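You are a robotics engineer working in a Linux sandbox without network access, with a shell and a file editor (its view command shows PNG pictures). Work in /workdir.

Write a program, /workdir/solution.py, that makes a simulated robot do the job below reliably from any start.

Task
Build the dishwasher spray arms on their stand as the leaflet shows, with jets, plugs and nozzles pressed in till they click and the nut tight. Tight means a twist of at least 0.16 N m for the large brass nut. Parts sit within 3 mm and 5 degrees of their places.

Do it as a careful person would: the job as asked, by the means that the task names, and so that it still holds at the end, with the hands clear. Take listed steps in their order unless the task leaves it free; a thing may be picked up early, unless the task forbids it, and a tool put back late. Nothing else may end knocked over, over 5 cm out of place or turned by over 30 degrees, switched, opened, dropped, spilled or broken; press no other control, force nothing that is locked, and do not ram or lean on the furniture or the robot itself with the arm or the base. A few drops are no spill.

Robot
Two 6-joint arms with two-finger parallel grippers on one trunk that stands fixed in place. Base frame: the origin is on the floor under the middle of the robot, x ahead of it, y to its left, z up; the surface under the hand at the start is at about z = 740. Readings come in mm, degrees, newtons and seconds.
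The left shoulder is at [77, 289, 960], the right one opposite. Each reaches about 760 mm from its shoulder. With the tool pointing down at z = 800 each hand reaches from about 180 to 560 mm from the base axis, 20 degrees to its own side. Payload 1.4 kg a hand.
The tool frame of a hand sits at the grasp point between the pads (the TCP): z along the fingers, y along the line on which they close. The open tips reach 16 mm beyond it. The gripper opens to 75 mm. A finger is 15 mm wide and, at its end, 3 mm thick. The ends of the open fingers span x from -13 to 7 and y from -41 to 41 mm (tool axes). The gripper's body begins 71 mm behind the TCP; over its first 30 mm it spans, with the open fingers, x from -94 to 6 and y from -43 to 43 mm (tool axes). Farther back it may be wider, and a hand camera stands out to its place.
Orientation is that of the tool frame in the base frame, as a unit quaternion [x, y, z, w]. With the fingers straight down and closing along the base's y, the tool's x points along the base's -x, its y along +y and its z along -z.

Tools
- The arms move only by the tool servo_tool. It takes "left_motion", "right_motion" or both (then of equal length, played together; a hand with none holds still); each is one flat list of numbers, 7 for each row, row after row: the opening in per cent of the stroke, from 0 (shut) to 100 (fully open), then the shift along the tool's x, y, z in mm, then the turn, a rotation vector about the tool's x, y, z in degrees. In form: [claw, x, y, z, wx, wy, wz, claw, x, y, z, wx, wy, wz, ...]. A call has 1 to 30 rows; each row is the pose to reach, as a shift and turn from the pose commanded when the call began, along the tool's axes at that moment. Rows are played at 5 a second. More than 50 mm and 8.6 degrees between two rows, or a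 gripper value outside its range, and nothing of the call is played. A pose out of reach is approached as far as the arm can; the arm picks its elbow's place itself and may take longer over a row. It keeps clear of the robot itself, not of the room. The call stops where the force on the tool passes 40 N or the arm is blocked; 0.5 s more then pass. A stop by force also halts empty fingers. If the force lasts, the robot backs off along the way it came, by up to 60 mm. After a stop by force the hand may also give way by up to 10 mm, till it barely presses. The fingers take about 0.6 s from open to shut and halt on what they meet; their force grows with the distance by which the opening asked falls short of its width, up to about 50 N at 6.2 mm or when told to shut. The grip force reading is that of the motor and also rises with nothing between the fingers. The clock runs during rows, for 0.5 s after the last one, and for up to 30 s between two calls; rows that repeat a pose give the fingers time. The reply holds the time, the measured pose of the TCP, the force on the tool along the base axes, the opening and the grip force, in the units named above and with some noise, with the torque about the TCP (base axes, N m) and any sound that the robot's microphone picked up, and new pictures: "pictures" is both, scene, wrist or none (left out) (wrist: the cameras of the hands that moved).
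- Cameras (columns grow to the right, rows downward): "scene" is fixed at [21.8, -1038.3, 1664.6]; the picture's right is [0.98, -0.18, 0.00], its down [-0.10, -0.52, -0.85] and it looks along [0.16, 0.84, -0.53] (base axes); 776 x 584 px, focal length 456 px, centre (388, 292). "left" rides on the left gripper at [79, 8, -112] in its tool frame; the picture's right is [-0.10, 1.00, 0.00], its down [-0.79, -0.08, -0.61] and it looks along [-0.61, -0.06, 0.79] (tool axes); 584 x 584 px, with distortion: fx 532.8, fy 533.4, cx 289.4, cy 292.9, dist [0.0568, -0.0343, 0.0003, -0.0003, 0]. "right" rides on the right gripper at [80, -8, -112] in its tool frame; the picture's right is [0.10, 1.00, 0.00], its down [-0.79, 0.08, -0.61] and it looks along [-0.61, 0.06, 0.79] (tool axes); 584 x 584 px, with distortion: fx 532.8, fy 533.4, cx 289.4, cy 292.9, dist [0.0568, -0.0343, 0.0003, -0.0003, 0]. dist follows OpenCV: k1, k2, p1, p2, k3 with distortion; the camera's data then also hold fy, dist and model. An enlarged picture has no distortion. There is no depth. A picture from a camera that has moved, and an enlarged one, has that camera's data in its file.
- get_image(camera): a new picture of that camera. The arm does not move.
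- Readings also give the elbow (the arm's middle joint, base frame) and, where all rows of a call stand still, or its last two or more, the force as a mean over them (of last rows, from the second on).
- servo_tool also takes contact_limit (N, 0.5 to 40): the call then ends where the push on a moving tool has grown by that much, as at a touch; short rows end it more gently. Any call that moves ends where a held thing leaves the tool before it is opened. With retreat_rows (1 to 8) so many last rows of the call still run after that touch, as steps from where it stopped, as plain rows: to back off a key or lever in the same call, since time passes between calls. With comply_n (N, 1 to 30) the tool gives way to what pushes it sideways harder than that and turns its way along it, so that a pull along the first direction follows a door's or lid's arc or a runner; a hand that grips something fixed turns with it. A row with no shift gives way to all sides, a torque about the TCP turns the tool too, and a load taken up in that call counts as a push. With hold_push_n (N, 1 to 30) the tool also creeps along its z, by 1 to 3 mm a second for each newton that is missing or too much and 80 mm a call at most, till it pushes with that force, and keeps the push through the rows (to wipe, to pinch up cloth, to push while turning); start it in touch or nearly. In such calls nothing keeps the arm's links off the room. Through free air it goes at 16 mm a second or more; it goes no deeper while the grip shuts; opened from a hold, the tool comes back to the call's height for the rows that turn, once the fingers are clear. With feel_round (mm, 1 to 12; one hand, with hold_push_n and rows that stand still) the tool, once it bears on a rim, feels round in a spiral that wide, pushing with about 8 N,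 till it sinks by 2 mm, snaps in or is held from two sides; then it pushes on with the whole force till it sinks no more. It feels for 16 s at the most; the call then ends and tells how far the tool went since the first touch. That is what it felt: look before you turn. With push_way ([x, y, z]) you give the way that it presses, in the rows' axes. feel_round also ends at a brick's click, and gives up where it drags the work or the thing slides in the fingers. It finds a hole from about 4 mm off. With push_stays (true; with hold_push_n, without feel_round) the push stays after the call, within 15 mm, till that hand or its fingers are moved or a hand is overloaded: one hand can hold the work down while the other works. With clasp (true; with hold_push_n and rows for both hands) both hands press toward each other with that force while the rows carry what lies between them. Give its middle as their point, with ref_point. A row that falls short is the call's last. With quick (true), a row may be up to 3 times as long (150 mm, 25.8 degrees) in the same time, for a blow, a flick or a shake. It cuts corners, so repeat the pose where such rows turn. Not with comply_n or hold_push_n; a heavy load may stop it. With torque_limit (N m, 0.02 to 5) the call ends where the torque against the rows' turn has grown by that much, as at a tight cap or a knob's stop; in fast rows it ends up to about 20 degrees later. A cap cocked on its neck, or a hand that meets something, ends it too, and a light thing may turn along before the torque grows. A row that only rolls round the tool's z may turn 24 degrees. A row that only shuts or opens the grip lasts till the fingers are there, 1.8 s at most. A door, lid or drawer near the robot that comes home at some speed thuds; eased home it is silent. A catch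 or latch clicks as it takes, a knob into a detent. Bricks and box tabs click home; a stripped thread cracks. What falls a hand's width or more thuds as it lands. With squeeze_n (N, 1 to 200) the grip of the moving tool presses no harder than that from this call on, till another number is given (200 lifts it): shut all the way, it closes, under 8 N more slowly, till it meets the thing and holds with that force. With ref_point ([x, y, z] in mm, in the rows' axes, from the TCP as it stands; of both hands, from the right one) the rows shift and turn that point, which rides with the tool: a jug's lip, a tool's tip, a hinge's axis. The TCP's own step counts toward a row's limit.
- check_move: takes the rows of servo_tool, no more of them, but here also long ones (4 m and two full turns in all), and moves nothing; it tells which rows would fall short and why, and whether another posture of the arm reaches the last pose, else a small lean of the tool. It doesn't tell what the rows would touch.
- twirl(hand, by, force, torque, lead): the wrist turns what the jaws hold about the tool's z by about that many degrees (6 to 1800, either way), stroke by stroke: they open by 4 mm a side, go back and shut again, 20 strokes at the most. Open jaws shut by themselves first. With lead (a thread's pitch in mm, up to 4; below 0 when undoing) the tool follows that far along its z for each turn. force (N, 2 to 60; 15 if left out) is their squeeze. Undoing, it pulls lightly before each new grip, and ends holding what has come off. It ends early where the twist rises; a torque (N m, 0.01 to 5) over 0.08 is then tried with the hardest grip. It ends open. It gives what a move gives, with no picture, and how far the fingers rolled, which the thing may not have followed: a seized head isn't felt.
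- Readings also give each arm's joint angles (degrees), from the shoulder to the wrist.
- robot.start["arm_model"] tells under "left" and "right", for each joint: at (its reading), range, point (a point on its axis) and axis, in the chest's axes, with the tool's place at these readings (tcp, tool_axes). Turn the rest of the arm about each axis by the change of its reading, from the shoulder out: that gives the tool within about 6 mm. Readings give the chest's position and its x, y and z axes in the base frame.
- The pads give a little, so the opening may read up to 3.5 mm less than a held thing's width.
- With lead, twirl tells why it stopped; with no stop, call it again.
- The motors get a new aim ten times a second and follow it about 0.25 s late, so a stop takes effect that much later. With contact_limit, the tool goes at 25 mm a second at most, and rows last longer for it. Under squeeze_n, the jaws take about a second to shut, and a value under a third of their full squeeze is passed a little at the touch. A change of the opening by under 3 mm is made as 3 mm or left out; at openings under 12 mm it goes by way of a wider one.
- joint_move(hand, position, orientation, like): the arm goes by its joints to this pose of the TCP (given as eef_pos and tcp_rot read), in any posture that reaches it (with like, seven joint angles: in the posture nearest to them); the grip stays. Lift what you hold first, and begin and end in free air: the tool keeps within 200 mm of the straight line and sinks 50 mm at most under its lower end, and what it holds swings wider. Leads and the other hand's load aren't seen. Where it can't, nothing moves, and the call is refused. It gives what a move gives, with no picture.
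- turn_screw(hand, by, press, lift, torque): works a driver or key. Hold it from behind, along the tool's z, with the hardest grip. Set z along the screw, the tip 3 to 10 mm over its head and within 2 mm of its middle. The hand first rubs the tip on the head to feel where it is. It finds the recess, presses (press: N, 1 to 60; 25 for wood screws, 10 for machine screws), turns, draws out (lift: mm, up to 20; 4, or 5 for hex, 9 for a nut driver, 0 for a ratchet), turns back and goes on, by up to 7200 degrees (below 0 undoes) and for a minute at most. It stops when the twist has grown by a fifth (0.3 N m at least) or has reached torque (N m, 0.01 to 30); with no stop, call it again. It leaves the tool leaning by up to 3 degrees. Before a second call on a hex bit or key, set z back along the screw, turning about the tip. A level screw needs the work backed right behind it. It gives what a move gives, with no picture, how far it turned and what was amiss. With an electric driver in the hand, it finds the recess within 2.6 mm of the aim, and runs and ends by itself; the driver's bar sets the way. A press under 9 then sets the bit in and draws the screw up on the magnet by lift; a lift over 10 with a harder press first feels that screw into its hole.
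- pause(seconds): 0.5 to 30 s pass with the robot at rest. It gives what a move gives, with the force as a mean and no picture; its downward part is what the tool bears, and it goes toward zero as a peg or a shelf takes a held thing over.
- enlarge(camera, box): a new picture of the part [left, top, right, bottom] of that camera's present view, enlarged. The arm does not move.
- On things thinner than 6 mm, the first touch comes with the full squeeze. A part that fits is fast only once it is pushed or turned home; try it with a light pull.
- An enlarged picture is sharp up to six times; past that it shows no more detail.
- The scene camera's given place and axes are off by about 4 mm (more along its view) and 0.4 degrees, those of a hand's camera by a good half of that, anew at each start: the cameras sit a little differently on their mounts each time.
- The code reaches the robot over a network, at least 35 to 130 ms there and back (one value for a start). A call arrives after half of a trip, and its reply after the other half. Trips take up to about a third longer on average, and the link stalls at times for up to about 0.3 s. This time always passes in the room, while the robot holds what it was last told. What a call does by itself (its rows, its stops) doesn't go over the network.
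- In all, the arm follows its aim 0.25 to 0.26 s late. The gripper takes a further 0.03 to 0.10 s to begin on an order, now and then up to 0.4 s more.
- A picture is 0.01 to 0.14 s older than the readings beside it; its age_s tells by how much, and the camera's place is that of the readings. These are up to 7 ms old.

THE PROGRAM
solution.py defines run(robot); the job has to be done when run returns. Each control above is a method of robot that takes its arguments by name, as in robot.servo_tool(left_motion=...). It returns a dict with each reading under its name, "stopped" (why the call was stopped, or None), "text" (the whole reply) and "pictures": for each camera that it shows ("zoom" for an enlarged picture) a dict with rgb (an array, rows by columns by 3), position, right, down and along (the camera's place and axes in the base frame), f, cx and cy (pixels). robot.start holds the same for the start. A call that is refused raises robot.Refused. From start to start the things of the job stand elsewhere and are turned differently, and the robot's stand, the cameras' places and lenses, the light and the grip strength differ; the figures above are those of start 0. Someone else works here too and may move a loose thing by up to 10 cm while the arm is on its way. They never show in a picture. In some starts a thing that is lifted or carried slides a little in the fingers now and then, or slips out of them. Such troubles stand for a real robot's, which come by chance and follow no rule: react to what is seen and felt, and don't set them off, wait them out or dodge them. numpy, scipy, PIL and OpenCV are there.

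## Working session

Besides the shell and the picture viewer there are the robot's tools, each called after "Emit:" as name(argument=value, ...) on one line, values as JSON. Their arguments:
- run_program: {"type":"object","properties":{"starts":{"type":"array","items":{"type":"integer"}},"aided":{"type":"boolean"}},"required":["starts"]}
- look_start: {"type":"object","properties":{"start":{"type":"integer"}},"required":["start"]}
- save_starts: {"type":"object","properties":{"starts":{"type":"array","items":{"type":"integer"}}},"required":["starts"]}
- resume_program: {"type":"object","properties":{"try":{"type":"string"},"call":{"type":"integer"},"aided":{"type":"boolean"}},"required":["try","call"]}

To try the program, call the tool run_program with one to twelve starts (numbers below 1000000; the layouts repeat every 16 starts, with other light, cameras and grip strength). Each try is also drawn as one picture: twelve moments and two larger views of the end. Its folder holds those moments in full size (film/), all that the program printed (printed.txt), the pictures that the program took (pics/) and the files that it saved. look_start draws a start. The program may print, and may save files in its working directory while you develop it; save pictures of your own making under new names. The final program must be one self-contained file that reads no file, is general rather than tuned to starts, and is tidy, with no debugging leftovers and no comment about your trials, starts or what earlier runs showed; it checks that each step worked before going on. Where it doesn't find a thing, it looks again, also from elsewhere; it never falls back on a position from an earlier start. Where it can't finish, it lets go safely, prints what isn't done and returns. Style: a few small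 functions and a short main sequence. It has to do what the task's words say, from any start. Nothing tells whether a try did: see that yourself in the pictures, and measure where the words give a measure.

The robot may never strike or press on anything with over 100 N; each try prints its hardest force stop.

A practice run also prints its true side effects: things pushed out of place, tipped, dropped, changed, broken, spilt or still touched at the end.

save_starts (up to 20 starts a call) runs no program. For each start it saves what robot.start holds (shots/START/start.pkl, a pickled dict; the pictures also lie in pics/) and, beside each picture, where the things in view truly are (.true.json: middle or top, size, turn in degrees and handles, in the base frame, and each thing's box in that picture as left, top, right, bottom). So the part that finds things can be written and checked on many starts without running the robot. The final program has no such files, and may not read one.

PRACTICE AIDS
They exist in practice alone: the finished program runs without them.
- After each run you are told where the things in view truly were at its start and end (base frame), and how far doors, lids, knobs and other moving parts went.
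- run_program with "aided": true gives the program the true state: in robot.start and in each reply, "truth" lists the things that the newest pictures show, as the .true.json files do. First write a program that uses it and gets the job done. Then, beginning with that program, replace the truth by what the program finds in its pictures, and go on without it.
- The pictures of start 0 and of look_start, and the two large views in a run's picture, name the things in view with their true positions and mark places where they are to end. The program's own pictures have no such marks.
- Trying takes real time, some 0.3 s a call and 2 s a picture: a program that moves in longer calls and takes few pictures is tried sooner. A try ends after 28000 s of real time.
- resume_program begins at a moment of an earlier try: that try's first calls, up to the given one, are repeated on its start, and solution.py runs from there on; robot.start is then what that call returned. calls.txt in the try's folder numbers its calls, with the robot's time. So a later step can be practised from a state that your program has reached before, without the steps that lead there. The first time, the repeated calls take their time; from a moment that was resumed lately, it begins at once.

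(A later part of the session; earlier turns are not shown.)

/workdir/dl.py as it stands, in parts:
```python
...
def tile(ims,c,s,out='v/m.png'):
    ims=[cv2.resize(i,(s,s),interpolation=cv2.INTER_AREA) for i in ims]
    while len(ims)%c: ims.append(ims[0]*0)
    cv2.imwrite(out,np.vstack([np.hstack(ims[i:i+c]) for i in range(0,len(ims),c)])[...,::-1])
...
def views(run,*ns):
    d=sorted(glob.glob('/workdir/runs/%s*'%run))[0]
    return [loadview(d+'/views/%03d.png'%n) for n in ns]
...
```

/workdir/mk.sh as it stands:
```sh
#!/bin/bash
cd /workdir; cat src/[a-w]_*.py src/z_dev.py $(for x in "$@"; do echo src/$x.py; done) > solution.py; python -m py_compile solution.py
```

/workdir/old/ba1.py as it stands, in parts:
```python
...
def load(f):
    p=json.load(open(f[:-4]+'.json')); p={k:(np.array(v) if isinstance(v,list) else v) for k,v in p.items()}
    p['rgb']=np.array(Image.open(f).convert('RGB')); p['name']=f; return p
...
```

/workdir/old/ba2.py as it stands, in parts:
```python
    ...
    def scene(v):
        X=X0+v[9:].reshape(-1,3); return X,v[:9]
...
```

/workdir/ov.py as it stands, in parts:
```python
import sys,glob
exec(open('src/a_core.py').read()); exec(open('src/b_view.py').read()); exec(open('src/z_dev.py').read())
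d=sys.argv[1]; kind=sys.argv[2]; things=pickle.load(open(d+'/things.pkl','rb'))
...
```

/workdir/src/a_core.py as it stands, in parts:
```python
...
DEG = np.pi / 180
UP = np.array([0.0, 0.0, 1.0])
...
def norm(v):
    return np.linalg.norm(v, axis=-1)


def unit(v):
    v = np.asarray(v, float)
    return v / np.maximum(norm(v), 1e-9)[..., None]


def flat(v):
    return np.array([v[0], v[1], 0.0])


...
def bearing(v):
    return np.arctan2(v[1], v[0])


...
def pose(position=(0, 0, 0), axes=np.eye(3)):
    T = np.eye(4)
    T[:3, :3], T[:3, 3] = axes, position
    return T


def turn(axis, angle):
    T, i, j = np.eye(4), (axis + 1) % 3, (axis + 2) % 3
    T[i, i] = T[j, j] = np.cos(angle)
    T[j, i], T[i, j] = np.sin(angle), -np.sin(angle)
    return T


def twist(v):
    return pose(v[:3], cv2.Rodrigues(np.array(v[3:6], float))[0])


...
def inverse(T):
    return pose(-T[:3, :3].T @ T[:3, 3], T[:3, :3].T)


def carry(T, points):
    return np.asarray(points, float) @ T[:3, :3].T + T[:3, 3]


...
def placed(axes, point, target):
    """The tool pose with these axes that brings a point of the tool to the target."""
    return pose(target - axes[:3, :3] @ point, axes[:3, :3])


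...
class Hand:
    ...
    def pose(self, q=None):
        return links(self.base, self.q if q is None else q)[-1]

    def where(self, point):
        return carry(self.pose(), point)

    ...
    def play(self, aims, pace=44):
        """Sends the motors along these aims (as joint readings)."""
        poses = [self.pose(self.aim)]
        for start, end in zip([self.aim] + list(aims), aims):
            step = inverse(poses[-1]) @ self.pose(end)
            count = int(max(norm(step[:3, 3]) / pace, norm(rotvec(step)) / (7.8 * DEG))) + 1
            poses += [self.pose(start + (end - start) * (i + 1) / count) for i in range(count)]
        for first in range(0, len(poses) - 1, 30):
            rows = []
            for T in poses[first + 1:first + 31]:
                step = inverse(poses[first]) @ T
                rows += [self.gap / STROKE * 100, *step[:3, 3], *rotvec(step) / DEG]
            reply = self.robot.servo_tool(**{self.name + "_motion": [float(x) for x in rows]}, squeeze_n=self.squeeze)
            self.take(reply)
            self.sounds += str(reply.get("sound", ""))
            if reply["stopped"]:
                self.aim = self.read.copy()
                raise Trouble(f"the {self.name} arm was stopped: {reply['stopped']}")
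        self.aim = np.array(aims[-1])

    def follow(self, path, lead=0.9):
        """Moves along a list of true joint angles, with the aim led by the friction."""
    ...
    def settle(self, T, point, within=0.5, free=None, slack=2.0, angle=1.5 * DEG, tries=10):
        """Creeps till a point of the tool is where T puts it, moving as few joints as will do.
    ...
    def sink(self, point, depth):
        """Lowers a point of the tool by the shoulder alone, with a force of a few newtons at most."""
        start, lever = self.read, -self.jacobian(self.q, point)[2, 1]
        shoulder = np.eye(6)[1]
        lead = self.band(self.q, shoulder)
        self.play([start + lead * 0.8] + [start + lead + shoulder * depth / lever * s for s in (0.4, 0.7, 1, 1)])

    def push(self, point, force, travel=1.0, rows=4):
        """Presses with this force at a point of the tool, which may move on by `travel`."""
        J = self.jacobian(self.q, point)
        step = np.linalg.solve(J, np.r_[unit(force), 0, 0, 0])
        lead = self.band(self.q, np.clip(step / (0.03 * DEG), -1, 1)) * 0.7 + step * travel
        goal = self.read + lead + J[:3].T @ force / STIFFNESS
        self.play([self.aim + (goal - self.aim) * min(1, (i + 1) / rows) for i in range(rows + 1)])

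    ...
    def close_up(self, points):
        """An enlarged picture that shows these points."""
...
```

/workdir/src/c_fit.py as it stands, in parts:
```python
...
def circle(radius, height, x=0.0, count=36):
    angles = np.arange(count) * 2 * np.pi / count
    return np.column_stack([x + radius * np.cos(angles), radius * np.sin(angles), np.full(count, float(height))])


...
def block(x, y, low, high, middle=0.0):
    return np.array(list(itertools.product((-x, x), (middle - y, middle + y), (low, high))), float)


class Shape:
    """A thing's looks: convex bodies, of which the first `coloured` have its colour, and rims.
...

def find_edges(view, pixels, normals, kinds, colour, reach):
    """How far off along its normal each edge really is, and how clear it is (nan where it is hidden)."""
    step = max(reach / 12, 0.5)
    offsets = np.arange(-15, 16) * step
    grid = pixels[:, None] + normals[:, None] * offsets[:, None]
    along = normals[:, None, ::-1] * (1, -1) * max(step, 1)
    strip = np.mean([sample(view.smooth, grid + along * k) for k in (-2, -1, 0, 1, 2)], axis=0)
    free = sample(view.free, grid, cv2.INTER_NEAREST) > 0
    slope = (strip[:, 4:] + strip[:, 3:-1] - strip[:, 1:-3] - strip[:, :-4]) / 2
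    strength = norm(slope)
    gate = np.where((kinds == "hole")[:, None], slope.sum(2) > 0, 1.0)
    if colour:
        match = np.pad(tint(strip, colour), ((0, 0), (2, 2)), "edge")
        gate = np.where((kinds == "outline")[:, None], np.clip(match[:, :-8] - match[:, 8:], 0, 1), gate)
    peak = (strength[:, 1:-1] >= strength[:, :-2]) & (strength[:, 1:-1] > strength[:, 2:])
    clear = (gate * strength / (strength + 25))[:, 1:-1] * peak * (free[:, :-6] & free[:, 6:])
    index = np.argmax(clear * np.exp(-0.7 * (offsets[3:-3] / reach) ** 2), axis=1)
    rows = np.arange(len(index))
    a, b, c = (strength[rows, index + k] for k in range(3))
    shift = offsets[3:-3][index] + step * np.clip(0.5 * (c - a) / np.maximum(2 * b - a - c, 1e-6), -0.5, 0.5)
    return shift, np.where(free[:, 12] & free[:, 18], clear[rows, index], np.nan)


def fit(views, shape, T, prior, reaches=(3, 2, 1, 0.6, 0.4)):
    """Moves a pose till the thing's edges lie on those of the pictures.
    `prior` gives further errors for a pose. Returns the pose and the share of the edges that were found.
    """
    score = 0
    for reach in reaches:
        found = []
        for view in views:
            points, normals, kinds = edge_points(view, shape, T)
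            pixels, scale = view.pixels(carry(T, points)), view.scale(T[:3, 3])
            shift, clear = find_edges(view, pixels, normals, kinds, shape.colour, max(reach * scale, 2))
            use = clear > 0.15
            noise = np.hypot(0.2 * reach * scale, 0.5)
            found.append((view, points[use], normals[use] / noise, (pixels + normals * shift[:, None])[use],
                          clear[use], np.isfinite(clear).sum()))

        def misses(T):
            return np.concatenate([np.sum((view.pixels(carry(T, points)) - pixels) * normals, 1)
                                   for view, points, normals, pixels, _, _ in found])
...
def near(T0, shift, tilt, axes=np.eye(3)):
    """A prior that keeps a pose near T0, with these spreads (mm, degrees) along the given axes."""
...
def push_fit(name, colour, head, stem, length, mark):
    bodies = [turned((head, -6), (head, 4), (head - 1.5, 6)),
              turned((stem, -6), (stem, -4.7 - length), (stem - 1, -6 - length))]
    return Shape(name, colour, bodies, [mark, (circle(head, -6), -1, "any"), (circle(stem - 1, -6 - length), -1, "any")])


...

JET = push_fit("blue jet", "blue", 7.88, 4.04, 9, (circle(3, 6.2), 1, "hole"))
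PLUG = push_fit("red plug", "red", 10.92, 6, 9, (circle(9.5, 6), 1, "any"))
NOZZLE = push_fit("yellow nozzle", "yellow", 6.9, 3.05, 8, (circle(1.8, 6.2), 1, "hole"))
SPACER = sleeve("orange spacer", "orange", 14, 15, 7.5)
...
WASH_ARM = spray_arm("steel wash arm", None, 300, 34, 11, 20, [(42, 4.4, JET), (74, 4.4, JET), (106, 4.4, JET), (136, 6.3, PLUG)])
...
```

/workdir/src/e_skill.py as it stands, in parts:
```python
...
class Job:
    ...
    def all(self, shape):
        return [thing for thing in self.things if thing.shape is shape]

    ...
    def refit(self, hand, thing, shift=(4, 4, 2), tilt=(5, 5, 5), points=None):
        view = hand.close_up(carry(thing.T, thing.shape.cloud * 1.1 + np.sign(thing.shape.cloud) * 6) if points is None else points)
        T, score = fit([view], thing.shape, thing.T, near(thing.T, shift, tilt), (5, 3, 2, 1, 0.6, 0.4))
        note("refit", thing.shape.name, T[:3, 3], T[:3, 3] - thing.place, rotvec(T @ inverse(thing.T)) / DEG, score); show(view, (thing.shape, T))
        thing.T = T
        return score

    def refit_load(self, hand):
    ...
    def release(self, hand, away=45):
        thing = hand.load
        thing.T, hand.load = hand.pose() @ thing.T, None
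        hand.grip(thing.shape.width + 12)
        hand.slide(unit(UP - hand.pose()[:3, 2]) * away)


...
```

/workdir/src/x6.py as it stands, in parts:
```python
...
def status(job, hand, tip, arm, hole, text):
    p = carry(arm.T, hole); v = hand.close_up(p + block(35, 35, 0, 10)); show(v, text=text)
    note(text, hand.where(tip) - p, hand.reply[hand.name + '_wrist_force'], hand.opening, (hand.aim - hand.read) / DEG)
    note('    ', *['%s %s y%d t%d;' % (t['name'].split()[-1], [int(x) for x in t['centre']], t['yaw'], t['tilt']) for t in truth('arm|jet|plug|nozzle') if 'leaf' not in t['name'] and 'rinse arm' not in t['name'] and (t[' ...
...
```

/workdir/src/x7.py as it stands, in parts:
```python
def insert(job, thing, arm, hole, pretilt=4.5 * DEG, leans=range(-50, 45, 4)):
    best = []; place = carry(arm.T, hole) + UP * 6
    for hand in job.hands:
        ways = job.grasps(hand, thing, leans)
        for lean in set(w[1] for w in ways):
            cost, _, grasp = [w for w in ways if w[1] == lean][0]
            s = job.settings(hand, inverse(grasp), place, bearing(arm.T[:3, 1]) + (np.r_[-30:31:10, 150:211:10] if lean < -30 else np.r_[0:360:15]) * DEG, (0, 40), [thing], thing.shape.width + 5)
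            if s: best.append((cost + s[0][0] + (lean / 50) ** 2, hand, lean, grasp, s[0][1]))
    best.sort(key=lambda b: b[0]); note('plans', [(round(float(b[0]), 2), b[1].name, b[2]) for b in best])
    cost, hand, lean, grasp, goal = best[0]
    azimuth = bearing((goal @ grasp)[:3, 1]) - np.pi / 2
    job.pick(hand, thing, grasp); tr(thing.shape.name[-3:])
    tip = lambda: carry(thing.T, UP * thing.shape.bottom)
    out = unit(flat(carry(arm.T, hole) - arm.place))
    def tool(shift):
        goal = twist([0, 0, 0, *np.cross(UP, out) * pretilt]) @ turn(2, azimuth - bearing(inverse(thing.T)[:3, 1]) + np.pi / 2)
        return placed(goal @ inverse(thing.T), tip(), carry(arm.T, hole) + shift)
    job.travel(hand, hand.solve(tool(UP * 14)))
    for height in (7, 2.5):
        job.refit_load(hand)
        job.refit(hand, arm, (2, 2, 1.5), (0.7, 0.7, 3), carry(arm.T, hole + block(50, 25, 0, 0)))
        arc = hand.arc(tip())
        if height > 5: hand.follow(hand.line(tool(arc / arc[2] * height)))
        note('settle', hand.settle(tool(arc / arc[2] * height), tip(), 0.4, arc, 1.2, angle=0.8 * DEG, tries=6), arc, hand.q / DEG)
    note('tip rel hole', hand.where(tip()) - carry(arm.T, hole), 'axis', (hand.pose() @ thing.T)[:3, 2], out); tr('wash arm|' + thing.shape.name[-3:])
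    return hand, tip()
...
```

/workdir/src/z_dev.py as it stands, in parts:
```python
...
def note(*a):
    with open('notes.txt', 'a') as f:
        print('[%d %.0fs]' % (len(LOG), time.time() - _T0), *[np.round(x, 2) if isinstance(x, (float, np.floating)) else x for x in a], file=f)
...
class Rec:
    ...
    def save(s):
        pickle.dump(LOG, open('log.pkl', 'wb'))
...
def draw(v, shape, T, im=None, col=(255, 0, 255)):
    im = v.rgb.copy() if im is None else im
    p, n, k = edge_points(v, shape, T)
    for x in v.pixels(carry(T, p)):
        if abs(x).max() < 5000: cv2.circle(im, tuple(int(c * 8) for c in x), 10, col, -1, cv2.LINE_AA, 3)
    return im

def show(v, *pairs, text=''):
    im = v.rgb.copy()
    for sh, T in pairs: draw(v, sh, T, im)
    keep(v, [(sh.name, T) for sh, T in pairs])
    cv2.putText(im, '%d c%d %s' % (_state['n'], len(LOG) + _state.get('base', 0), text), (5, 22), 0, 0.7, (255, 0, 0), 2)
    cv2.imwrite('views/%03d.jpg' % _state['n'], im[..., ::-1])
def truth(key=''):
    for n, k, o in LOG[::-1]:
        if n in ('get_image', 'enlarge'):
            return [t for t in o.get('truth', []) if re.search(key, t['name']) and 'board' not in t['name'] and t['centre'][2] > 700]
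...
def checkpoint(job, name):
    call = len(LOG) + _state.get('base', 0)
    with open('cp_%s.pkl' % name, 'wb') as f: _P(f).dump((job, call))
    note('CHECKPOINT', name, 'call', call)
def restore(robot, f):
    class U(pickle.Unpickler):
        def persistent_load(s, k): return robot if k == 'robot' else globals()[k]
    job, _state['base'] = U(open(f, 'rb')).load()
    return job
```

View /workdir/v/m.png

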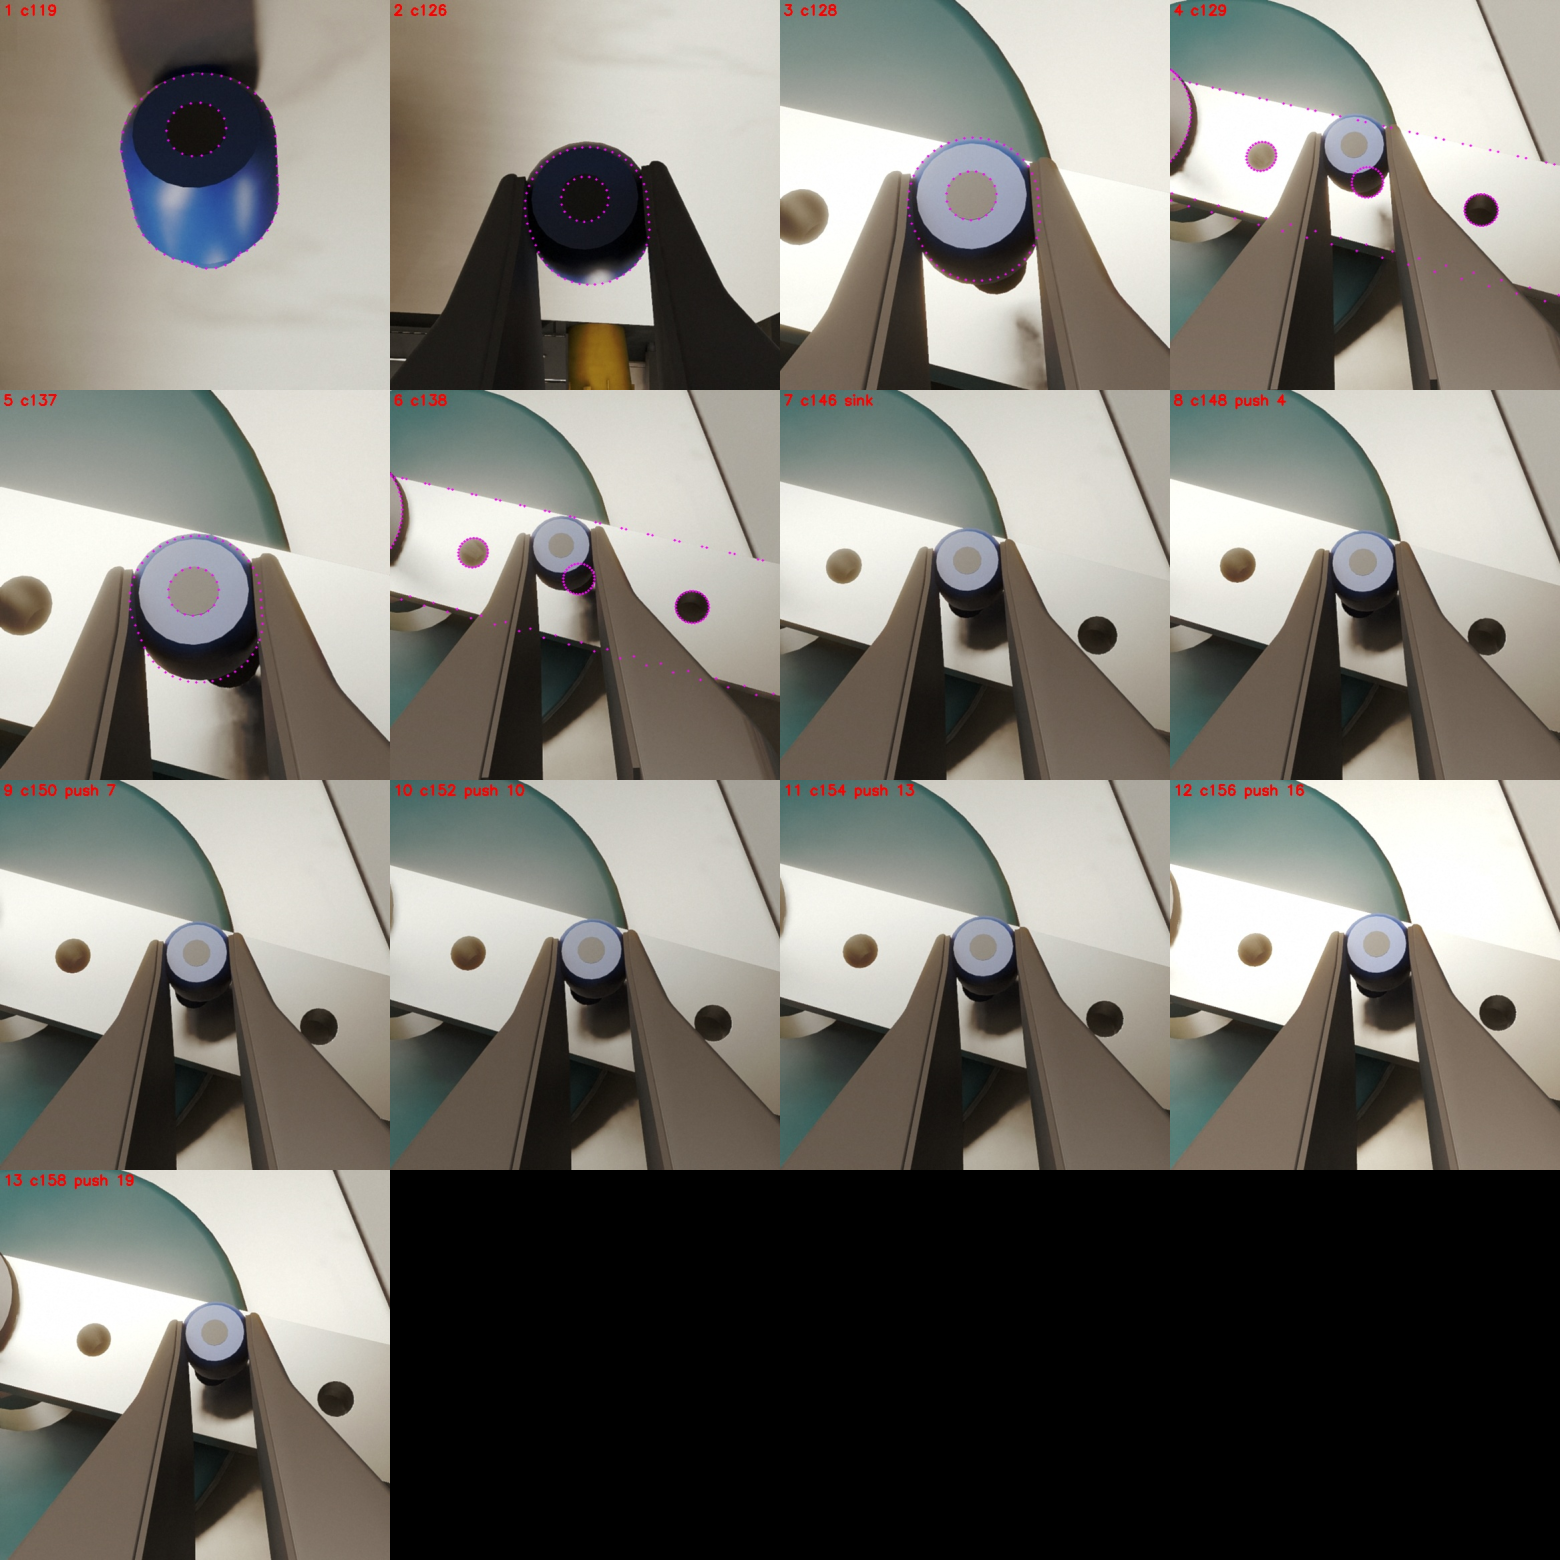

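```bash
cd /workdir; cat > t.py <<'EOF'
from dl import *
import json
for t in json.load(open(glob.glob('shots/0/pics/*scene.true.json')[0])):
    if isinstance(t,dict): print({k:t[k] for k in t if k in('name','size')})
ims=[]
for run,n in (('020',3),('021',5),('021',1)):
    v=views(run,n)[0]; T=v.tag[0][1]
    ims.append(np.uint8(255*(v.rgb/255.)**0.6))
tile(ims,3,584)
EOF
python t.py 2>&1 | sort -u | head -20
```

```text
(no output)
```

View /workdir/v/m.png

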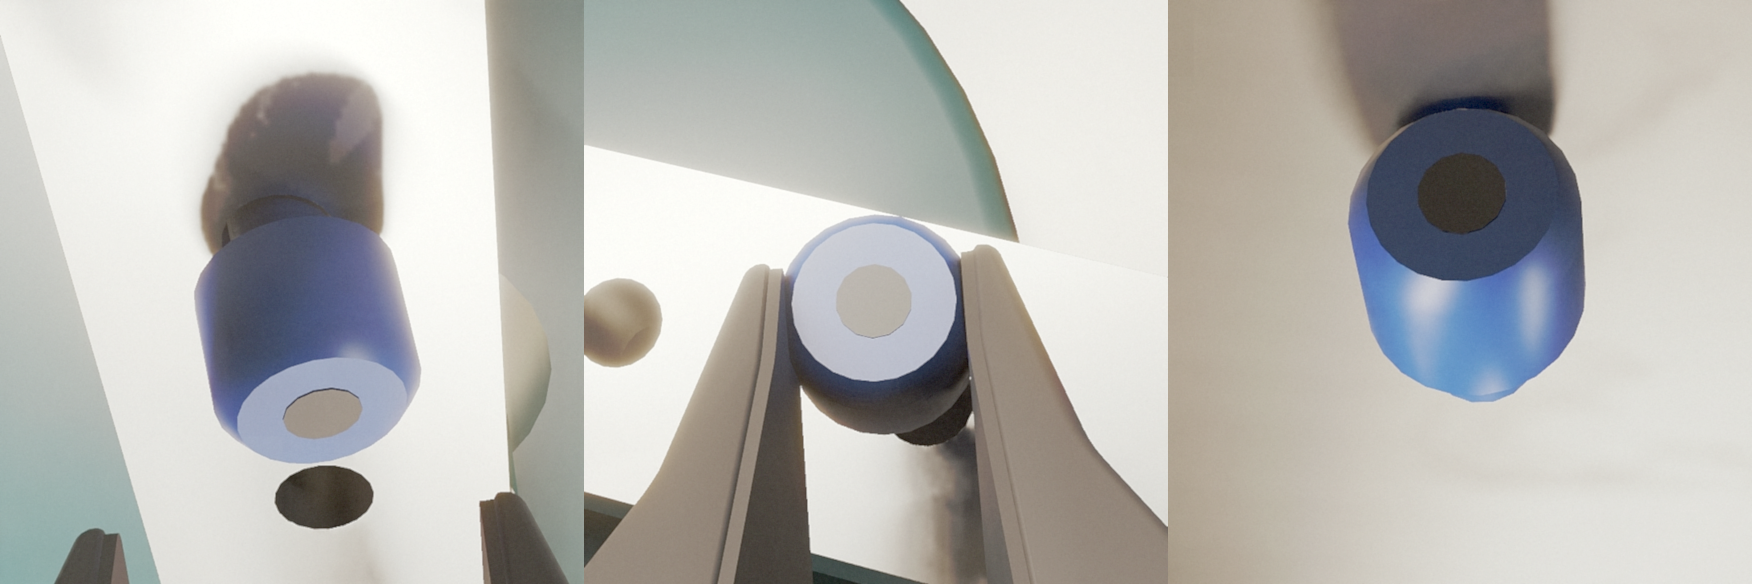

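```bash
cd /workdir; python - <<'EOF'
s=open('src/c_fit.py').read()
s=s.replace("""np.clip(match[:, :-8] - match[:, 8:], 0, 1), gate)""","""np.clip(match[:, :-8] - match[:, 8:], least, 1), gate)""")
s=s.replace("def find_edges(view, pixels, normals, kinds, colour, reach):","def find_edges(view, pixels, normals, kinds, colour, reach, least):")
s=s.replace("shape.colour, max(reach * scale, 2))","shape.colour, max(reach * scale, 2),\n                                      0.6 if reach < 1 else 0.25 if reach < 2 else 0)")
s=s.replace("""    return Shape(name, colour, bodies, [mark, (circle(head, -6), -1, "any"), (circle(stem - 1, -6 - length), -1, "any")])""","""    rims = [(circle(head - 1.48, 6), 1, "any"), (circle(head, -6), -1, "any"), (circle(stem - 1, -6 - length), -1, "any")]
    return Shape(name, colour, bodies, rims + [(circle(mark, 6.2), 1, "any")] * (mark > 0))""")
s=s.replace('''7.88, 4.04, 9, (circle(3, 6.2), 1, "hole"))''','7.93, 3.97, 9, 2.96)').replace('''10.92, 6, 9, (circle(9.5, 6), 1, "any"))''','10.91, 5.95, 9, 0)').replace('''6.9, 3.05, 8, (circle(1.8, 6.2), 1, "hole"))''','6.94, 2.98, 8, 1.8)')
open('src/c_fit.py','w').write(s)
EOF
cat > t.py <<'EOF'
from dl import *
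V=views('021',*range(1,14)); ims=[]
held=inverse(V[2].tool)@V[2].tag[0][1]; arm=V[5].tag[0][1]
hole=np.array([74.,0,7])
for k in (1,2,3,4,5,6,7,8,11):
    v=V[k]; T0=v.tool@held
    T,s=fit([v],JET,T0,near(T0,(3,1,3),(2,5,2),v.tool[:3,:3]),(2,1,0.6,0.4,0.3)); h=inverse(v.tool)@T
    im=draw(v,JET,T)
    line='%d %s %s tip %s %.2f'%(k+1,h[:3,3],h[:3,2],carry(h,UP*-15),s)
    if k in(3,5,6,7,8,11):
        A,s=fit([v],WASH_ARM,arm,near(arm,(2,2,2),(3,3,3)),(5,3,2,1,.6,.4)); arm=A; draw(v,WASH_ARM,A,im,(255,0,0))
        line+=' | rel %s hole %s yaw %.1f %s %.2f'%(carry(inverse(A),carry(T,UP*-15))-hole,carry(A,hole),bearing(A[:3,0])/DEG,A[:3,2],s)
    print(line); ims.append(im)
tile(ims,3,500)
EOF
python t.py
```

```text
2 [-0.77 -0.45 16.2 ] [ 0.76  0.01 -0.65] tip [-12.14  -0.53  25.98] 0.86
3 [-0.6  -0.41 15.89] [ 0.76  0.   -0.65] tip [-11.95  -0.44  25.7 ] 0.89
4 [-0.68 -0.4  16.02] [ 0.75  0.   -0.66] tip [-11.99  -0.41  25.86] 0.87 | rel [ 0.75 -1.66 18.07] hole [469.45 -37.75 807.58] yaw 146.5 [-0.    0.02  1.  ] 0.72
5 [-0.66 -0.42 15.98] [ 0.76  0.   -0.65] tip [-12.01  -0.43  25.79] 0.91
6 [-0.74 -0.38 16.09] [ 0.75 -0.   -0.66] tip [-12.06  -0.34  25.93] 0.91 | rel [-1.88  0.71 10.38] hole [469.6  -37.23 806.21] yaw 146.3 [0.05 0.09 0.99] 0.61
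7 [-0.53 -0.39 15.73] [ 0.76 -0.   -0.65] tip [-11.89  -0.38  25.52] 0.87 | rel [1.02 3.22 0.96] hole [470.21 -36.12 805.48] yaw 145.1 [-0.01  0.02  1.  ] 0.67
8 [-0.52 -0.4  15.69] [ 0.76  0.   -0.65] tip [-11.88  -0.42  25.48] 0.90 | rel [1.67 3.34 1.05] hole [469.9  -36.57 801.88] yaw 144.8 [0.   0.11 0.99] 0.55
9 [-0.5  -0.38 15.68] [ 0.76  0.   -0.65] tip [-11.88  -0.39  25.46] 0.89 | rel [1.61 3.23 1.28] hole [468.91 -36.66 800.47] yaw 144.8 [-0.06  0.04  1.  ] 0.73
12 [-0.51 -0.37 15.7 ] [ 0.76 -0.   -0.65] tip [-11.86  -0.34  25.49] 0.89 | rel [1.51 3.13 1.38] hole [465.89 -38.34 797.24] yaw 146.2 [-0.07  0.04  1.  ] 0.72
```

View /workdir/v/m.png

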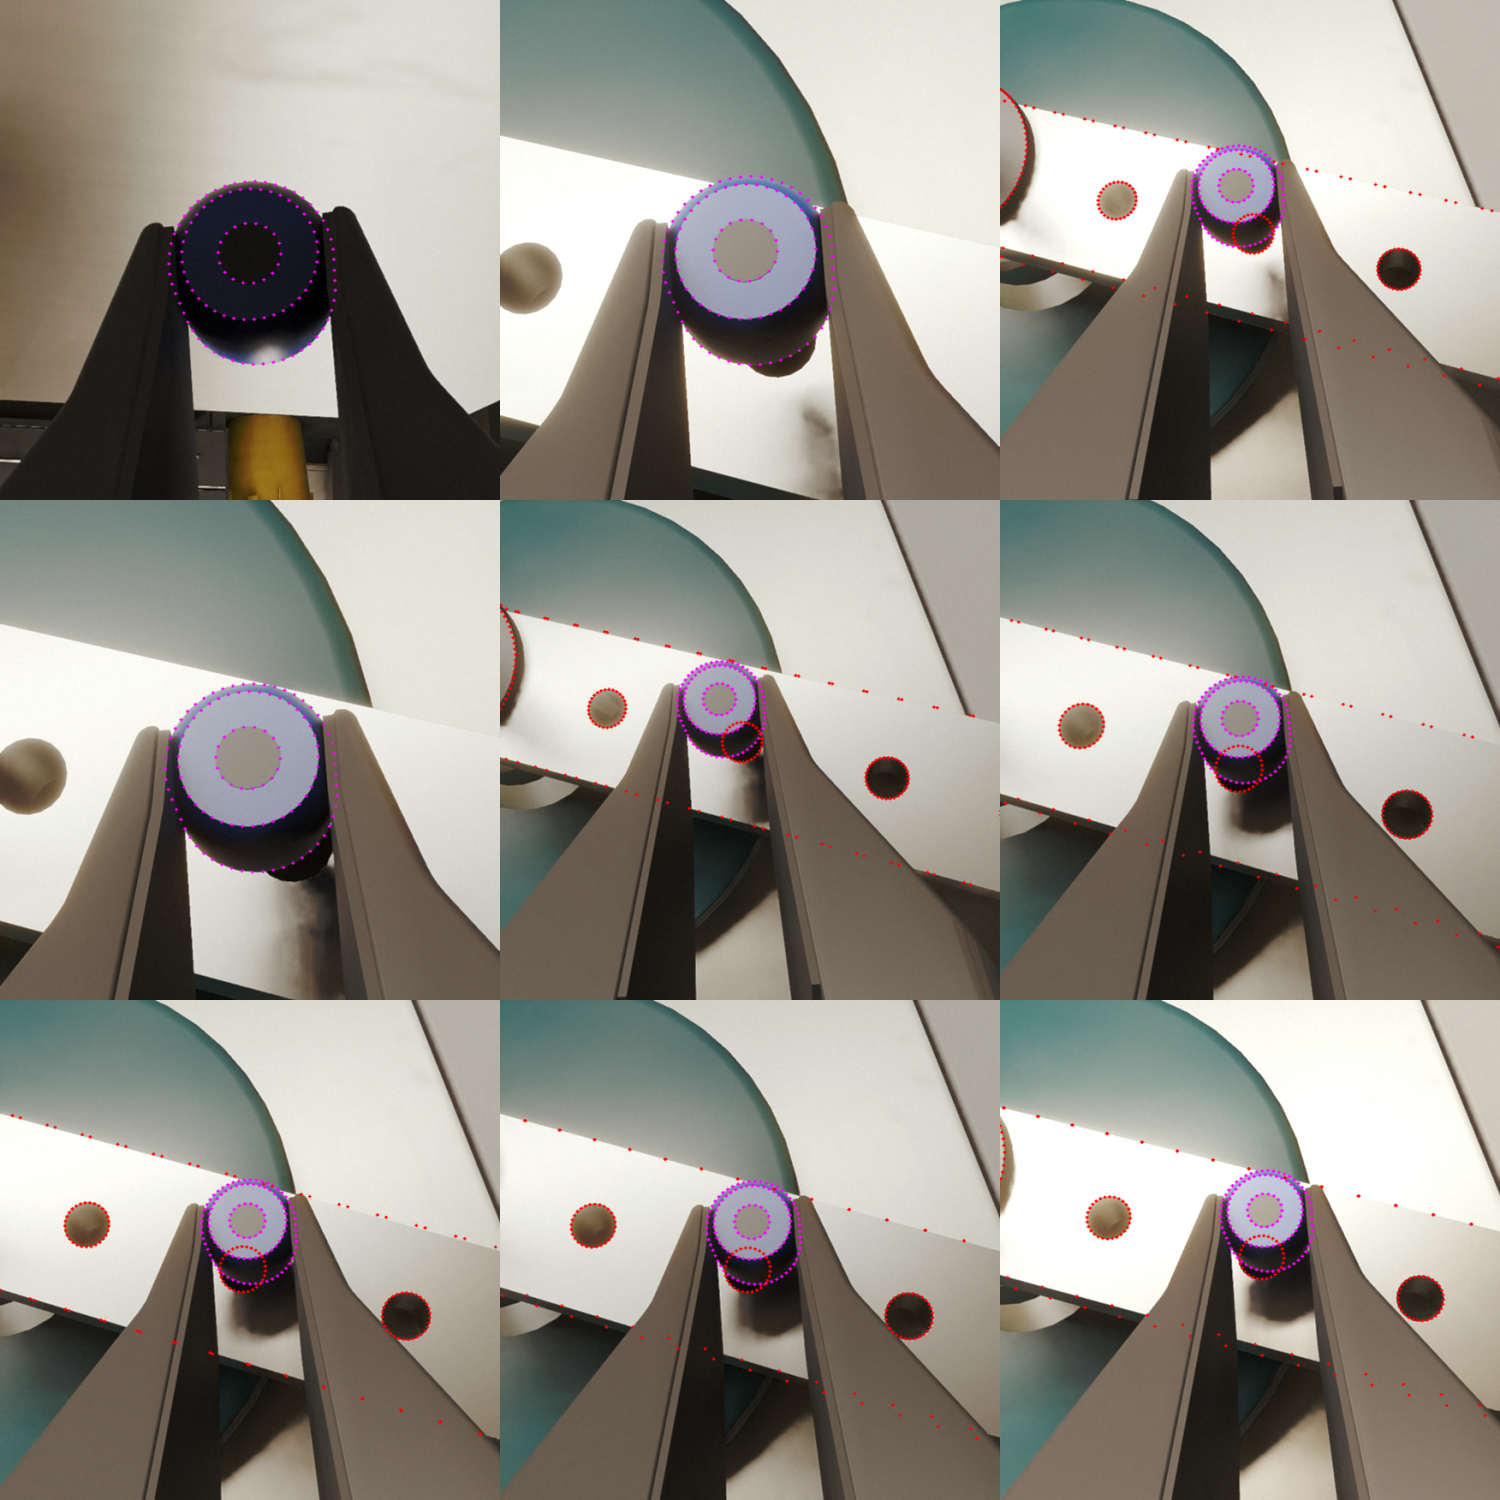

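```bash
cd /workdir; python - <<'EOF'
import pickle
s=pickle.load(open('shots/0/start.pkl','rb'))
L=pickle.load(open('runs/021_start0/log.pkl','rb'))
seen={}
for n,k,o in L:
    for t in o.get('truth',[]): seen[t['name']]=t
for t in seen.values(): print(t['name'],t.get('size'))
import json,glob
for t in json.load(open(glob.glob('shots/0/pics/*scene.true.json')[0]))['things'] if 0 else []: pass
print(open(glob.glob('shots/0/pics/*scene.true.json')[0]).read()[:300])
EOF
cat > src/x8.py <<'EOF'
def measure(job, hand, arm, hole, loaded=False, text=''):
    thing = hand.load
    view = hand.close_up(carry(arm.T, hole + block(42, 18, 0, 20)))
    T0 = view.tool @ thing.T
    T, s1 = fit([view], thing.shape, T0, near(T0, (2, 1, 2), (2, 4, 2), view.tool[:3, :3]), (2, 1, 0.6, 0.4, 0.3))
    thing.T = inverse(view.tool) @ T
    A0 = arm.T @ pose(hole)
    prior = near(A0, (2, 2, 5 if loaded else 2), (2, 3, 3) if loaded else (0.3, 0.3, 3), arm.T[:3, :3])
    A, s2 = fit([view], arm.shape, arm.T, lambda S: prior(S @ pose(hole)), (6, 4, 2, 1, 0.6, 0.4))
    rel = inverse(A) @ T
    miss = carry(rel, UP * thing.shape.bottom) - hole
    note(text, 'miss', miss, 'axis', rel[:2, 2] / DEG, 'bar', A[:3, 2] / DEG, s1, s2, hand.reply[hand.name + '_wrist_force'], 'held', thing.T[:3, 3]); show(view, (thing.shape, T), (arm.shape, A), text=text)
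    note('    ', *['%s %s y%d t%d;' % (t['name'].split()[-1], [int(x) for x in t['centre']], t['yaw'], t['tilt']) for t in truth('arm|jet|plug|nozzle') if 'leaf' not in t['name'] and (t['centre'][2] > 790 or 'stand' in t['name'])])
    arm.T = A
    return miss
def aim(job, hand, arm, hole, pretilt=4.5 * DEG):
    thing = hand.load; tip = lambda: carry(thing.T, UP * thing.shape.bottom)
    azimuth = bearing(hand.pose()[:3, 1]) - np.pi / 2
    out = unit(flat(carry(arm.T, hole) - arm.place))
    def tool(shift):
        goal = twist([0, 0, 0, *np.cross(UP, out) * pretilt]) @ turn(2, azimuth - bearing(inverse(thing.T)[:3, 1]) + np.pi / 2)
        return placed(goal @ inverse(thing.T), tip(), carry(arm.T, hole) + shift)
    for k in range(6):
        measure(job, hand, arm, hole, text='aim')
        arc = hand.arc(tip()); arc /= arc[2]
        off = hand.where(tip()) - carry(arm.T, hole)
        note('landing', off - arc * (off[2] - 1), off[2])
        if norm((off - arc * (off[2] - 1))[:2]) < 0.45 and off[2] < 5: break
        note('settle', hand.settle(tool(UP + arc * 2), tip(), 0.3, unit(arc), 1.0, angle=1.2 * DEG, tries=4))
    return tip()
def run(robot):
    rb = Rec(robot, 1200)
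    try:
        job = restore(rb, '/workdir/runs/021_start0/cp_hover.pkl'); L, R = job.hands; hand = L
        arm = job.all(WASH_ARM)[0]; hole = np.array([74., 0, 7])
        tip = aim(job, hand, arm, hole); checkpoint(job, 'aimed')
        def st(t): measure(job, hand, arm, hole, True, t)
        hand.sink(tip, 9); st('sink')
        for F in (4, 7, 10, 13, 16, 19, 22):
            hand.push(tip, -UP * F); st('push %d' % F)
            if hand.sounds: break
        hand.push(tip, -UP * 1)
        job.release(hand); status(job, hand, tip, arm, hole, 'released')
    except Exception as e:
        import traceback; note(traceback.format_exc()[-400:])
    finally:
        rb.save()
EOF
./mk.sh x4 x5 x6 x7 x8
```

```text
spray arm stand [156.0, 156.0, 145.0]
steel wash arm [300.0, 40.0, 22.0]
orange spacer [28.0, 28.0, 30.0]
green rinse arm [270.0, 32.0, 16.0]
white bearing ring [36.0, 36.0, 10.0]
red end plug [22.0, 22.0, 21.0]
yellow rinse nozzle [14.0, 14.0, 20.0]
large brass nut [32.0, 32.0, 15.0]
wash jet board [200.0, 190.0, 20.0]
spray arm leaflet [420.0, 193.0, 265.0]
rinse nozzle board [200.0, 190.0, 20.0]
arm rest board [310.0, 100.0, 14.0]
blue wash jet [16.0, 16.0, 21.0]
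{"time_s": 0.0, "things": [{"name": "spray arm stand", "centre": [532.0, -80.0, 812.0], "size": [156.0, 156.0, 145.0], "yaw": 69.0, "tilt": 0, "foot_top_z": [740.0, 885.0], "box": [468, 332, 521, 389]}, {"name": "white bearing ring", "centre": [462.0, -483.0, 745.0], "size": [36.0, 36.0, 10.0], "yaw
```

Emit:
resume_program(try="021_start0", call=144, aided=true)

```text
start 0: the program ran to its end; ended at 258 s after 21 calls; force stops 0; side effects: sa jet0 is still touched; picture: runs/022_start0/film.png
truly, at the start (base frame, mm): spray arm stand middle [532.0, -80.0, 812.0], turned 69.0 degrees; white bearing ring middle [462.0, -483.0, 745.0], turned -6.0 degrees; steel wash arm middle [388.0, -60.0, 765.0], turned -90.0 degrees; orange spacer middle [407.0, -417.0, 763.0], turned 139.0 degrees; green rinse arm middle [325.0, -60.0, 762.0], turned -90.0 degrees; white bearing ring middle [596.0, -492.0, 745.0], turned -46.0 degrees; blue wash jet middle [502.0, 267.0, 756.0], turned -151.0 degrees; red end plug middle [433.0, 153.0, 758.0], turned -26.0 degrees; red end plug middle [332.0, 195.0, 750.0], turned 69.0 degrees; yellow rinse nozzle middle [335.0, -339.0, 747.0], turned 101.0 degrees; yellow rinse nozzle middle [359.0, -438.0, 747.0], turned 58.0 degrees; yellow rinse nozzle middle [562.0, -270.0, 755.0], turned -163.0 degrees; yellow rinse nozzle middle [463.0, -312.0, 755.0], turned 164.0 degrees; large brass nut middle [471.0, -257.0, 755.0], turned 147.0 degrees; arm rest board middle [358.0, -60.0, 747.0], turned -90.0 degrees; wash jet board middle [471.0, 233.0, 750.0], turned -93.0 degrees
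truly, at the end (base frame, mm): spray arm stand middle [532.0, -80.0, 812.0], turned 69.0 degrees; steel wash arm middle [532.0, -80.0, 802.0], turned 148.0 degrees; orange spacer middle [407.0, -417.0, 763.0], turned 139.0 degrees; green rinse arm middle [325.0, -60.0, 762.0], turned -90.0 degrees; white bearing ring middle [596.0, -492.0, 745.0], turned -46.0 degrees; blue wash jet middle [469.0, -40.0, 805.0], turned -122.0 degrees; red end plug middle [433.0, 153.0, 758.0], turned -26.0 degrees; red end plug middle [332.0, 195.0, 750.0], turned 69.0 degrees; yellow rinse nozzle middle [335.0, -339.0, 747.0], turned 101.0 degrees; yellow rinse nozzle middle [359.0, -438.0, 747.0], turned 58.0 degrees; yellow rinse nozzle middle [562.0, -270.0, 755.0], turned -163.0 degrees; yellow rinse nozzle middle [463.0, -312.0, 755.0], turned 164.0 degrees; large brass nut middle [471.0, -257.0, 755.0], turned 147.0 degrees; arm rest board middle [358.0, -60.0, 747.0], turned -90.0 degrees; wash jet board middle [471.0, 233.0, 750.0], turned -93.0 degrees; spray arm leaflet middle [755.0, 11.0, 873.0], turned -88.0 degrees
truly, parts that move: brown carton back bottom flap turns from 90 (shut) to 0 (open) degrees: 0 at the start, 0 to 0 on the way, 0 at the end
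```

```bash
cd /workdir; cat runs/022_start0/notes.txt
```

```text
[1 26s] aim miss [0.32 3.07 3.05] axis [3.   1.74] bar [ 0.02  1.24 57.28] 0.86 0.68 [-1.9, 0.5, -2.5] held [-0.61 -0.38 15.84]
[1 26s]      stand [532, -80, 812] y69 t0; arm [532, -79, 801] y146 t0; jet [469, -40, 820] y-122 t4;
[1 26s] landing [-2.62 -2.03  1.  ] 3.1
[5 31s] settle 1.22
[6 32s] aim miss [ 0.01 -0.12  1.09] axis [3.78 3.84] bar [ 0.02  1.23 57.28] 0.91 0.61 [1.5, -1.4, -1.9] held [-0.69 -0.36 15.98]
[6 32s]      stand [532, -80, 812] y69 t0; arm [533, -80, 801] y145 t0; jet [471, -38, 818] y-122 t6;
[6 32s] landing [0.03 0.14 1.  ] 1.09
[6 32s] CHECKPOINT aimed call 150
[8 36s] sink miss [ 0.34 -0.15  0.87] axis [-0.89  7.21] bar [-1.27  6.37 56.93] 0.89 0.57 [-4.2, 2.3, 2.4] held [-0.66 -0.37 15.91]
[8 36s]      stand [532, -80, 812] y69 t0; arm [532, -80, 802] y145 t4; jet [470, -38, 813] y-122 t6;
[10 39s] push 4 miss [ 0.39 -0.29 -0.21] axis [-1.21  7.36] bar [-1.32  6.46 56.91] 0.88 0.56 [-1.1, 1.2, 5.9] held [-0.62 -0.37 15.84]
[10 39s]      stand [532, -80, 812] y69 t0; arm [532, -80, 802] y146 t4; jet [470, -38, 812] y-122 t6;
[12 42s] push 7 miss [ 0.36 -0.38 -1.14] axis [-1.29  7.45] bar [-1.59  6.32 56.92] 0.87 0.57 [0.6, -0.1, 7.5] held [-0.63 -0.38 15.85]
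[12 42s]      stand [532, -80, 812] y69 t0; arm [532, -80, 802] y146 t4; jet [470, -38, 811] y-122 t6;
[14 46s] push 10 miss [ 0.38 -0.63 -2.9 ] axis [-1.23  7.65] bar [-1.4   6.17 56.95] 0.87 0.57 [0.5, 0.0, 11.2] held [-0.59 -0.38 15.78]
[14 46s]      stand [532, -80, 812] y69 t0; arm [532, -80, 802] y146 t5; jet [470, -38, 809] y-122 t6;
[15 48s] TEXT heard: snap
[16 50s] push 13 miss [ 0.6  -1.64 -6.27] axis [-1.37  8.88] bar [-1.22  6.26 56.94] 0.81 0.56 [-2.4, 0.3, 14.1] held [-0.29 -0.38 15.11]
[16 50s]      stand [532, -80, 812] y69 t0; arm [532, -80, 802] y146 t5; jet [470, -38, 805] y-122 t6;
[18 54s] push 16 miss [ 0.48 -1.17 -7.07] axis [-0.98  4.61] bar [-3.32  2.85 57.13] 0.81 0.65 [-2.6, 0.6, 18.3] held [-0.28 -0.39 15.11]
[18 54s]      stand [532, -80, 812] y69 t0; arm [532, -80, 802] y147 t5; jet [470, -39, 804] y-122 t6;
[20 57s] push 19 miss [ 0.48 -1.91 -6.61] axis [-0.9   9.06] bar [-0.24  6.93 56.87] 0.8 0.5 [-1.1, 0.6, 21.6] held [-0.24 -0.38 15.06]
[20 57s]      stand [532, -80, 812] y69 t0; arm [532, -80, 802] y147 t5; jet [470, -40, 804] y-122 t5;
[21 60s] STOP stopped in row 5 (left hand): the arm was blocked; the commanded pose is now the measured one
[21 60s] TEXT stops so far: 1
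[21 60s] TEXT stopped in row 5 (left hand): the arm was blocked; the commanded pose is now the measured one
[21 60s] min(1, (i + 1) / rows) for i in range(rows + 1)])
    ~~~~~~~~~^^^^^^^^^^^^^^^^^^^^^^^^^^^^^^^^^^^^^^^^^^^^^^^^^^^^^^^^^^^^^^^^^^^^^^^^^^^^^^^^^^
  File "solution.py", line 228, in play
    raise Trouble(f"the {self.name} arm was stopped: {reply['stopped']}")
<run_path>.Trouble: the left arm was stopped: stopped in row 5 (left hand): the arm was blocked; the commanded pose is now the measured one
```

```bash
cd /workdir; python - <<'EOF'
import pickle
L=pickle.load(open('runs/022_start0/log.pkl','rb'))
o=L[14][2]; print({k:v for k,v in o.items() if not k.startswith(('left','right','truth','text'))})
s=open('src/a_core.py').read()
s=s.replace('reply.get("sound", "")','reply.get("heard", "")')
open('src/a_core.py','w').write(s)
s=open('src/x8.py').read()
s=s[:s.index('def run')]
open('src/x8.py','w').write(s)
s=open('src/x7.py').read()
s=s[:s.index('    for height in (7, 2.5):')]+"""    job.refit_load(hand)
    job.refit(hand, arm, (2, 2, 1.5), (0.3, 0.3, 3), carry(arm.T, hole + block(50, 25, 0, 0)))
    arc = hand.arc(tip()); hand.follow(hand.line(tool(arc / arc[2] * 6)))
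    note('settle', hand.settle(tool(arc / arc[2] * 6), tip(), 0.8, arc, 1.2, angle=0.8 * DEG, tries=4), arc, hand.q / DEG)
    return hand
"""
s=s.replace("cost + s[0][0] + (lean / 50) ** 2","cost + s[0][0] + ((lean + 20) / 50) ** 2")
open('src/x7.py','w').write(s)
EOF
cat > src/x9.py <<'EOF'
def press(job, hand, arm, hole, tip, forces):
    def st(t): measure(job, hand, arm, hole, True, t)
    flatT = arm.T; hand.sounds = ''
    hand.sink(tip, 6 + abs(hole[0]) * 0.08); st('sink')
    for F in forces:
        hand.push(tip, -UP * F); st('push %d' % F)
        if 'snap' in hand.sounds: break
    hand.push(tip, -UP * 1); thing = hand.load
    job.release(hand); arm.T = flatT; status(job, hand, tip, arm, hole, 'released')
    thing.T = arm.T @ pose(hole + UP * 6)
def run(robot):
    rb = Rec(robot, 1200)
    try:
        job = restore(rb, '/workdir/runs/022_start0/cp_aimed.pkl'); L, R = job.hands; hand = L
        arm = job.all(WASH_ARM)[0]; hole = np.array([74., 0, 7]); tip = carry(L.load.T, UP * -15)
        press(job, hand, arm, hole, tip, (8, 14, 17)); checkpoint(job, 'jet')
        plug = job.all(PLUG)[0]; hole = np.array([136., 0, 7])
        hand = insert(job, plug, arm, hole)
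        tip = aim(job, hand, arm, hole); checkpoint(job, 'aimed')
        press(job, hand, arm, hole, tip, (4, 7, 10, 13, 16, 19, 22)); checkpoint(job, 'plug')
    except Exception as e:
        import traceback; note(traceback.format_exc()[-400:])
    finally:
        rb.save()
EOF
./mk.sh x4 x5 x6 x7 x8 x9
```

```text
{'stopped': None, 'time_s': 251.4, 'chest position': [-0.4, 0.0, 960.0], 'chest axes': [[1.0, 0.0, 0.0002], [0.0, 1.0, 0.0], [-0.0002, 0.0, 1.0]], 'heard': 'snap'}
```

Emit:
resume_program(try="022_start0", call=150, aided=true)

```text
start 0: the program ran to its end; ended at 332 s after 80 calls; force stops 0; side effects: none; picture: runs/023_start0/film.png
truly, at the start (base frame, mm): spray arm stand middle [532.0, -80.0, 812.0], turned 69.0 degrees; white bearing ring middle [462.0, -483.0, 745.0], turned -6.0 degrees; steel wash arm middle [388.0, -60.0, 765.0], turned -90.0 degrees; orange spacer middle [407.0, -417.0, 763.0], turned 139.0 degrees; green rinse arm middle [325.0, -60.0, 762.0], turned -90.0 degrees; white bearing ring middle [596.0, -492.0, 745.0], turned -46.0 degrees; blue wash jet middle [502.0, 267.0, 756.0], turned -151.0 degrees; red end plug middle [433.0, 153.0, 758.0], turned -26.0 degrees; red end plug middle [332.0, 195.0, 750.0], turned 69.0 degrees; yellow rinse nozzle middle [335.0, -339.0, 747.0], turned 101.0 degrees; yellow rinse nozzle middle [359.0, -438.0, 747.0], turned 58.0 degrees; yellow rinse nozzle middle [562.0, -270.0, 755.0], turned -163.0 degrees; yellow rinse nozzle middle [463.0, -312.0, 755.0], turned 164.0 degrees; large brass nut middle [471.0, -257.0, 755.0], turned 147.0 degrees; arm rest board middle [358.0, -60.0, 747.0], turned -90.0 degrees; wash jet board middle [471.0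, 233.0, 750.0], turned -93.0 degrees
truly, at the end (base frame, mm): spray arm stand middle [532.0, -80.0, 812.0], turned 69.0 degrees; steel wash arm middle [533.0, -80.0, 801.0], turned 149.0 degrees; orange spacer middle [407.0, -417.0, 763.0], turned 139.0 degrees; green rinse arm middle [325.0, -60.0, 762.0], turned -90.0 degrees; white bearing ring middle [596.0, -492.0, 745.0], turned -46.0 degrees; blue wash jet middle [470.0, -41.0, 809.0], turned -120.0 degrees; red end plug middle [353.0, -69.0, 758.0], turned 31.0 degrees; red end plug middle [332.0, 195.0, 750.0], turned 69.0 degrees; yellow rinse nozzle middle [335.0, -339.0, 747.0], turned 101.0 degrees; yellow rinse nozzle middle [359.0, -438.0, 747.0], turned 58.0 degrees; yellow rinse nozzle middle [562.0, -270.0, 755.0], turned -163.0 degrees; yellow rinse nozzle middle [463.0, -312.0, 755.0], turned 164.0 degrees; large brass nut middle [471.0, -257.0, 755.0], turned 147.0 degrees; arm rest board middle [358.0, -60.0, 747.0], turned -90.0 degrees; wash jet board middle [471.0, 233.0, 750.0], turned -93.0 degrees; spray arm leaflet middle [755.0, 11.0, 873.0], turned -88.0 degrees
truly, parts that move: brown carton back bottom flap turns from 90 (shut) to 0 (open) degrees: 0 at the start, 0 to 0 on the way, 0 at the end
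```

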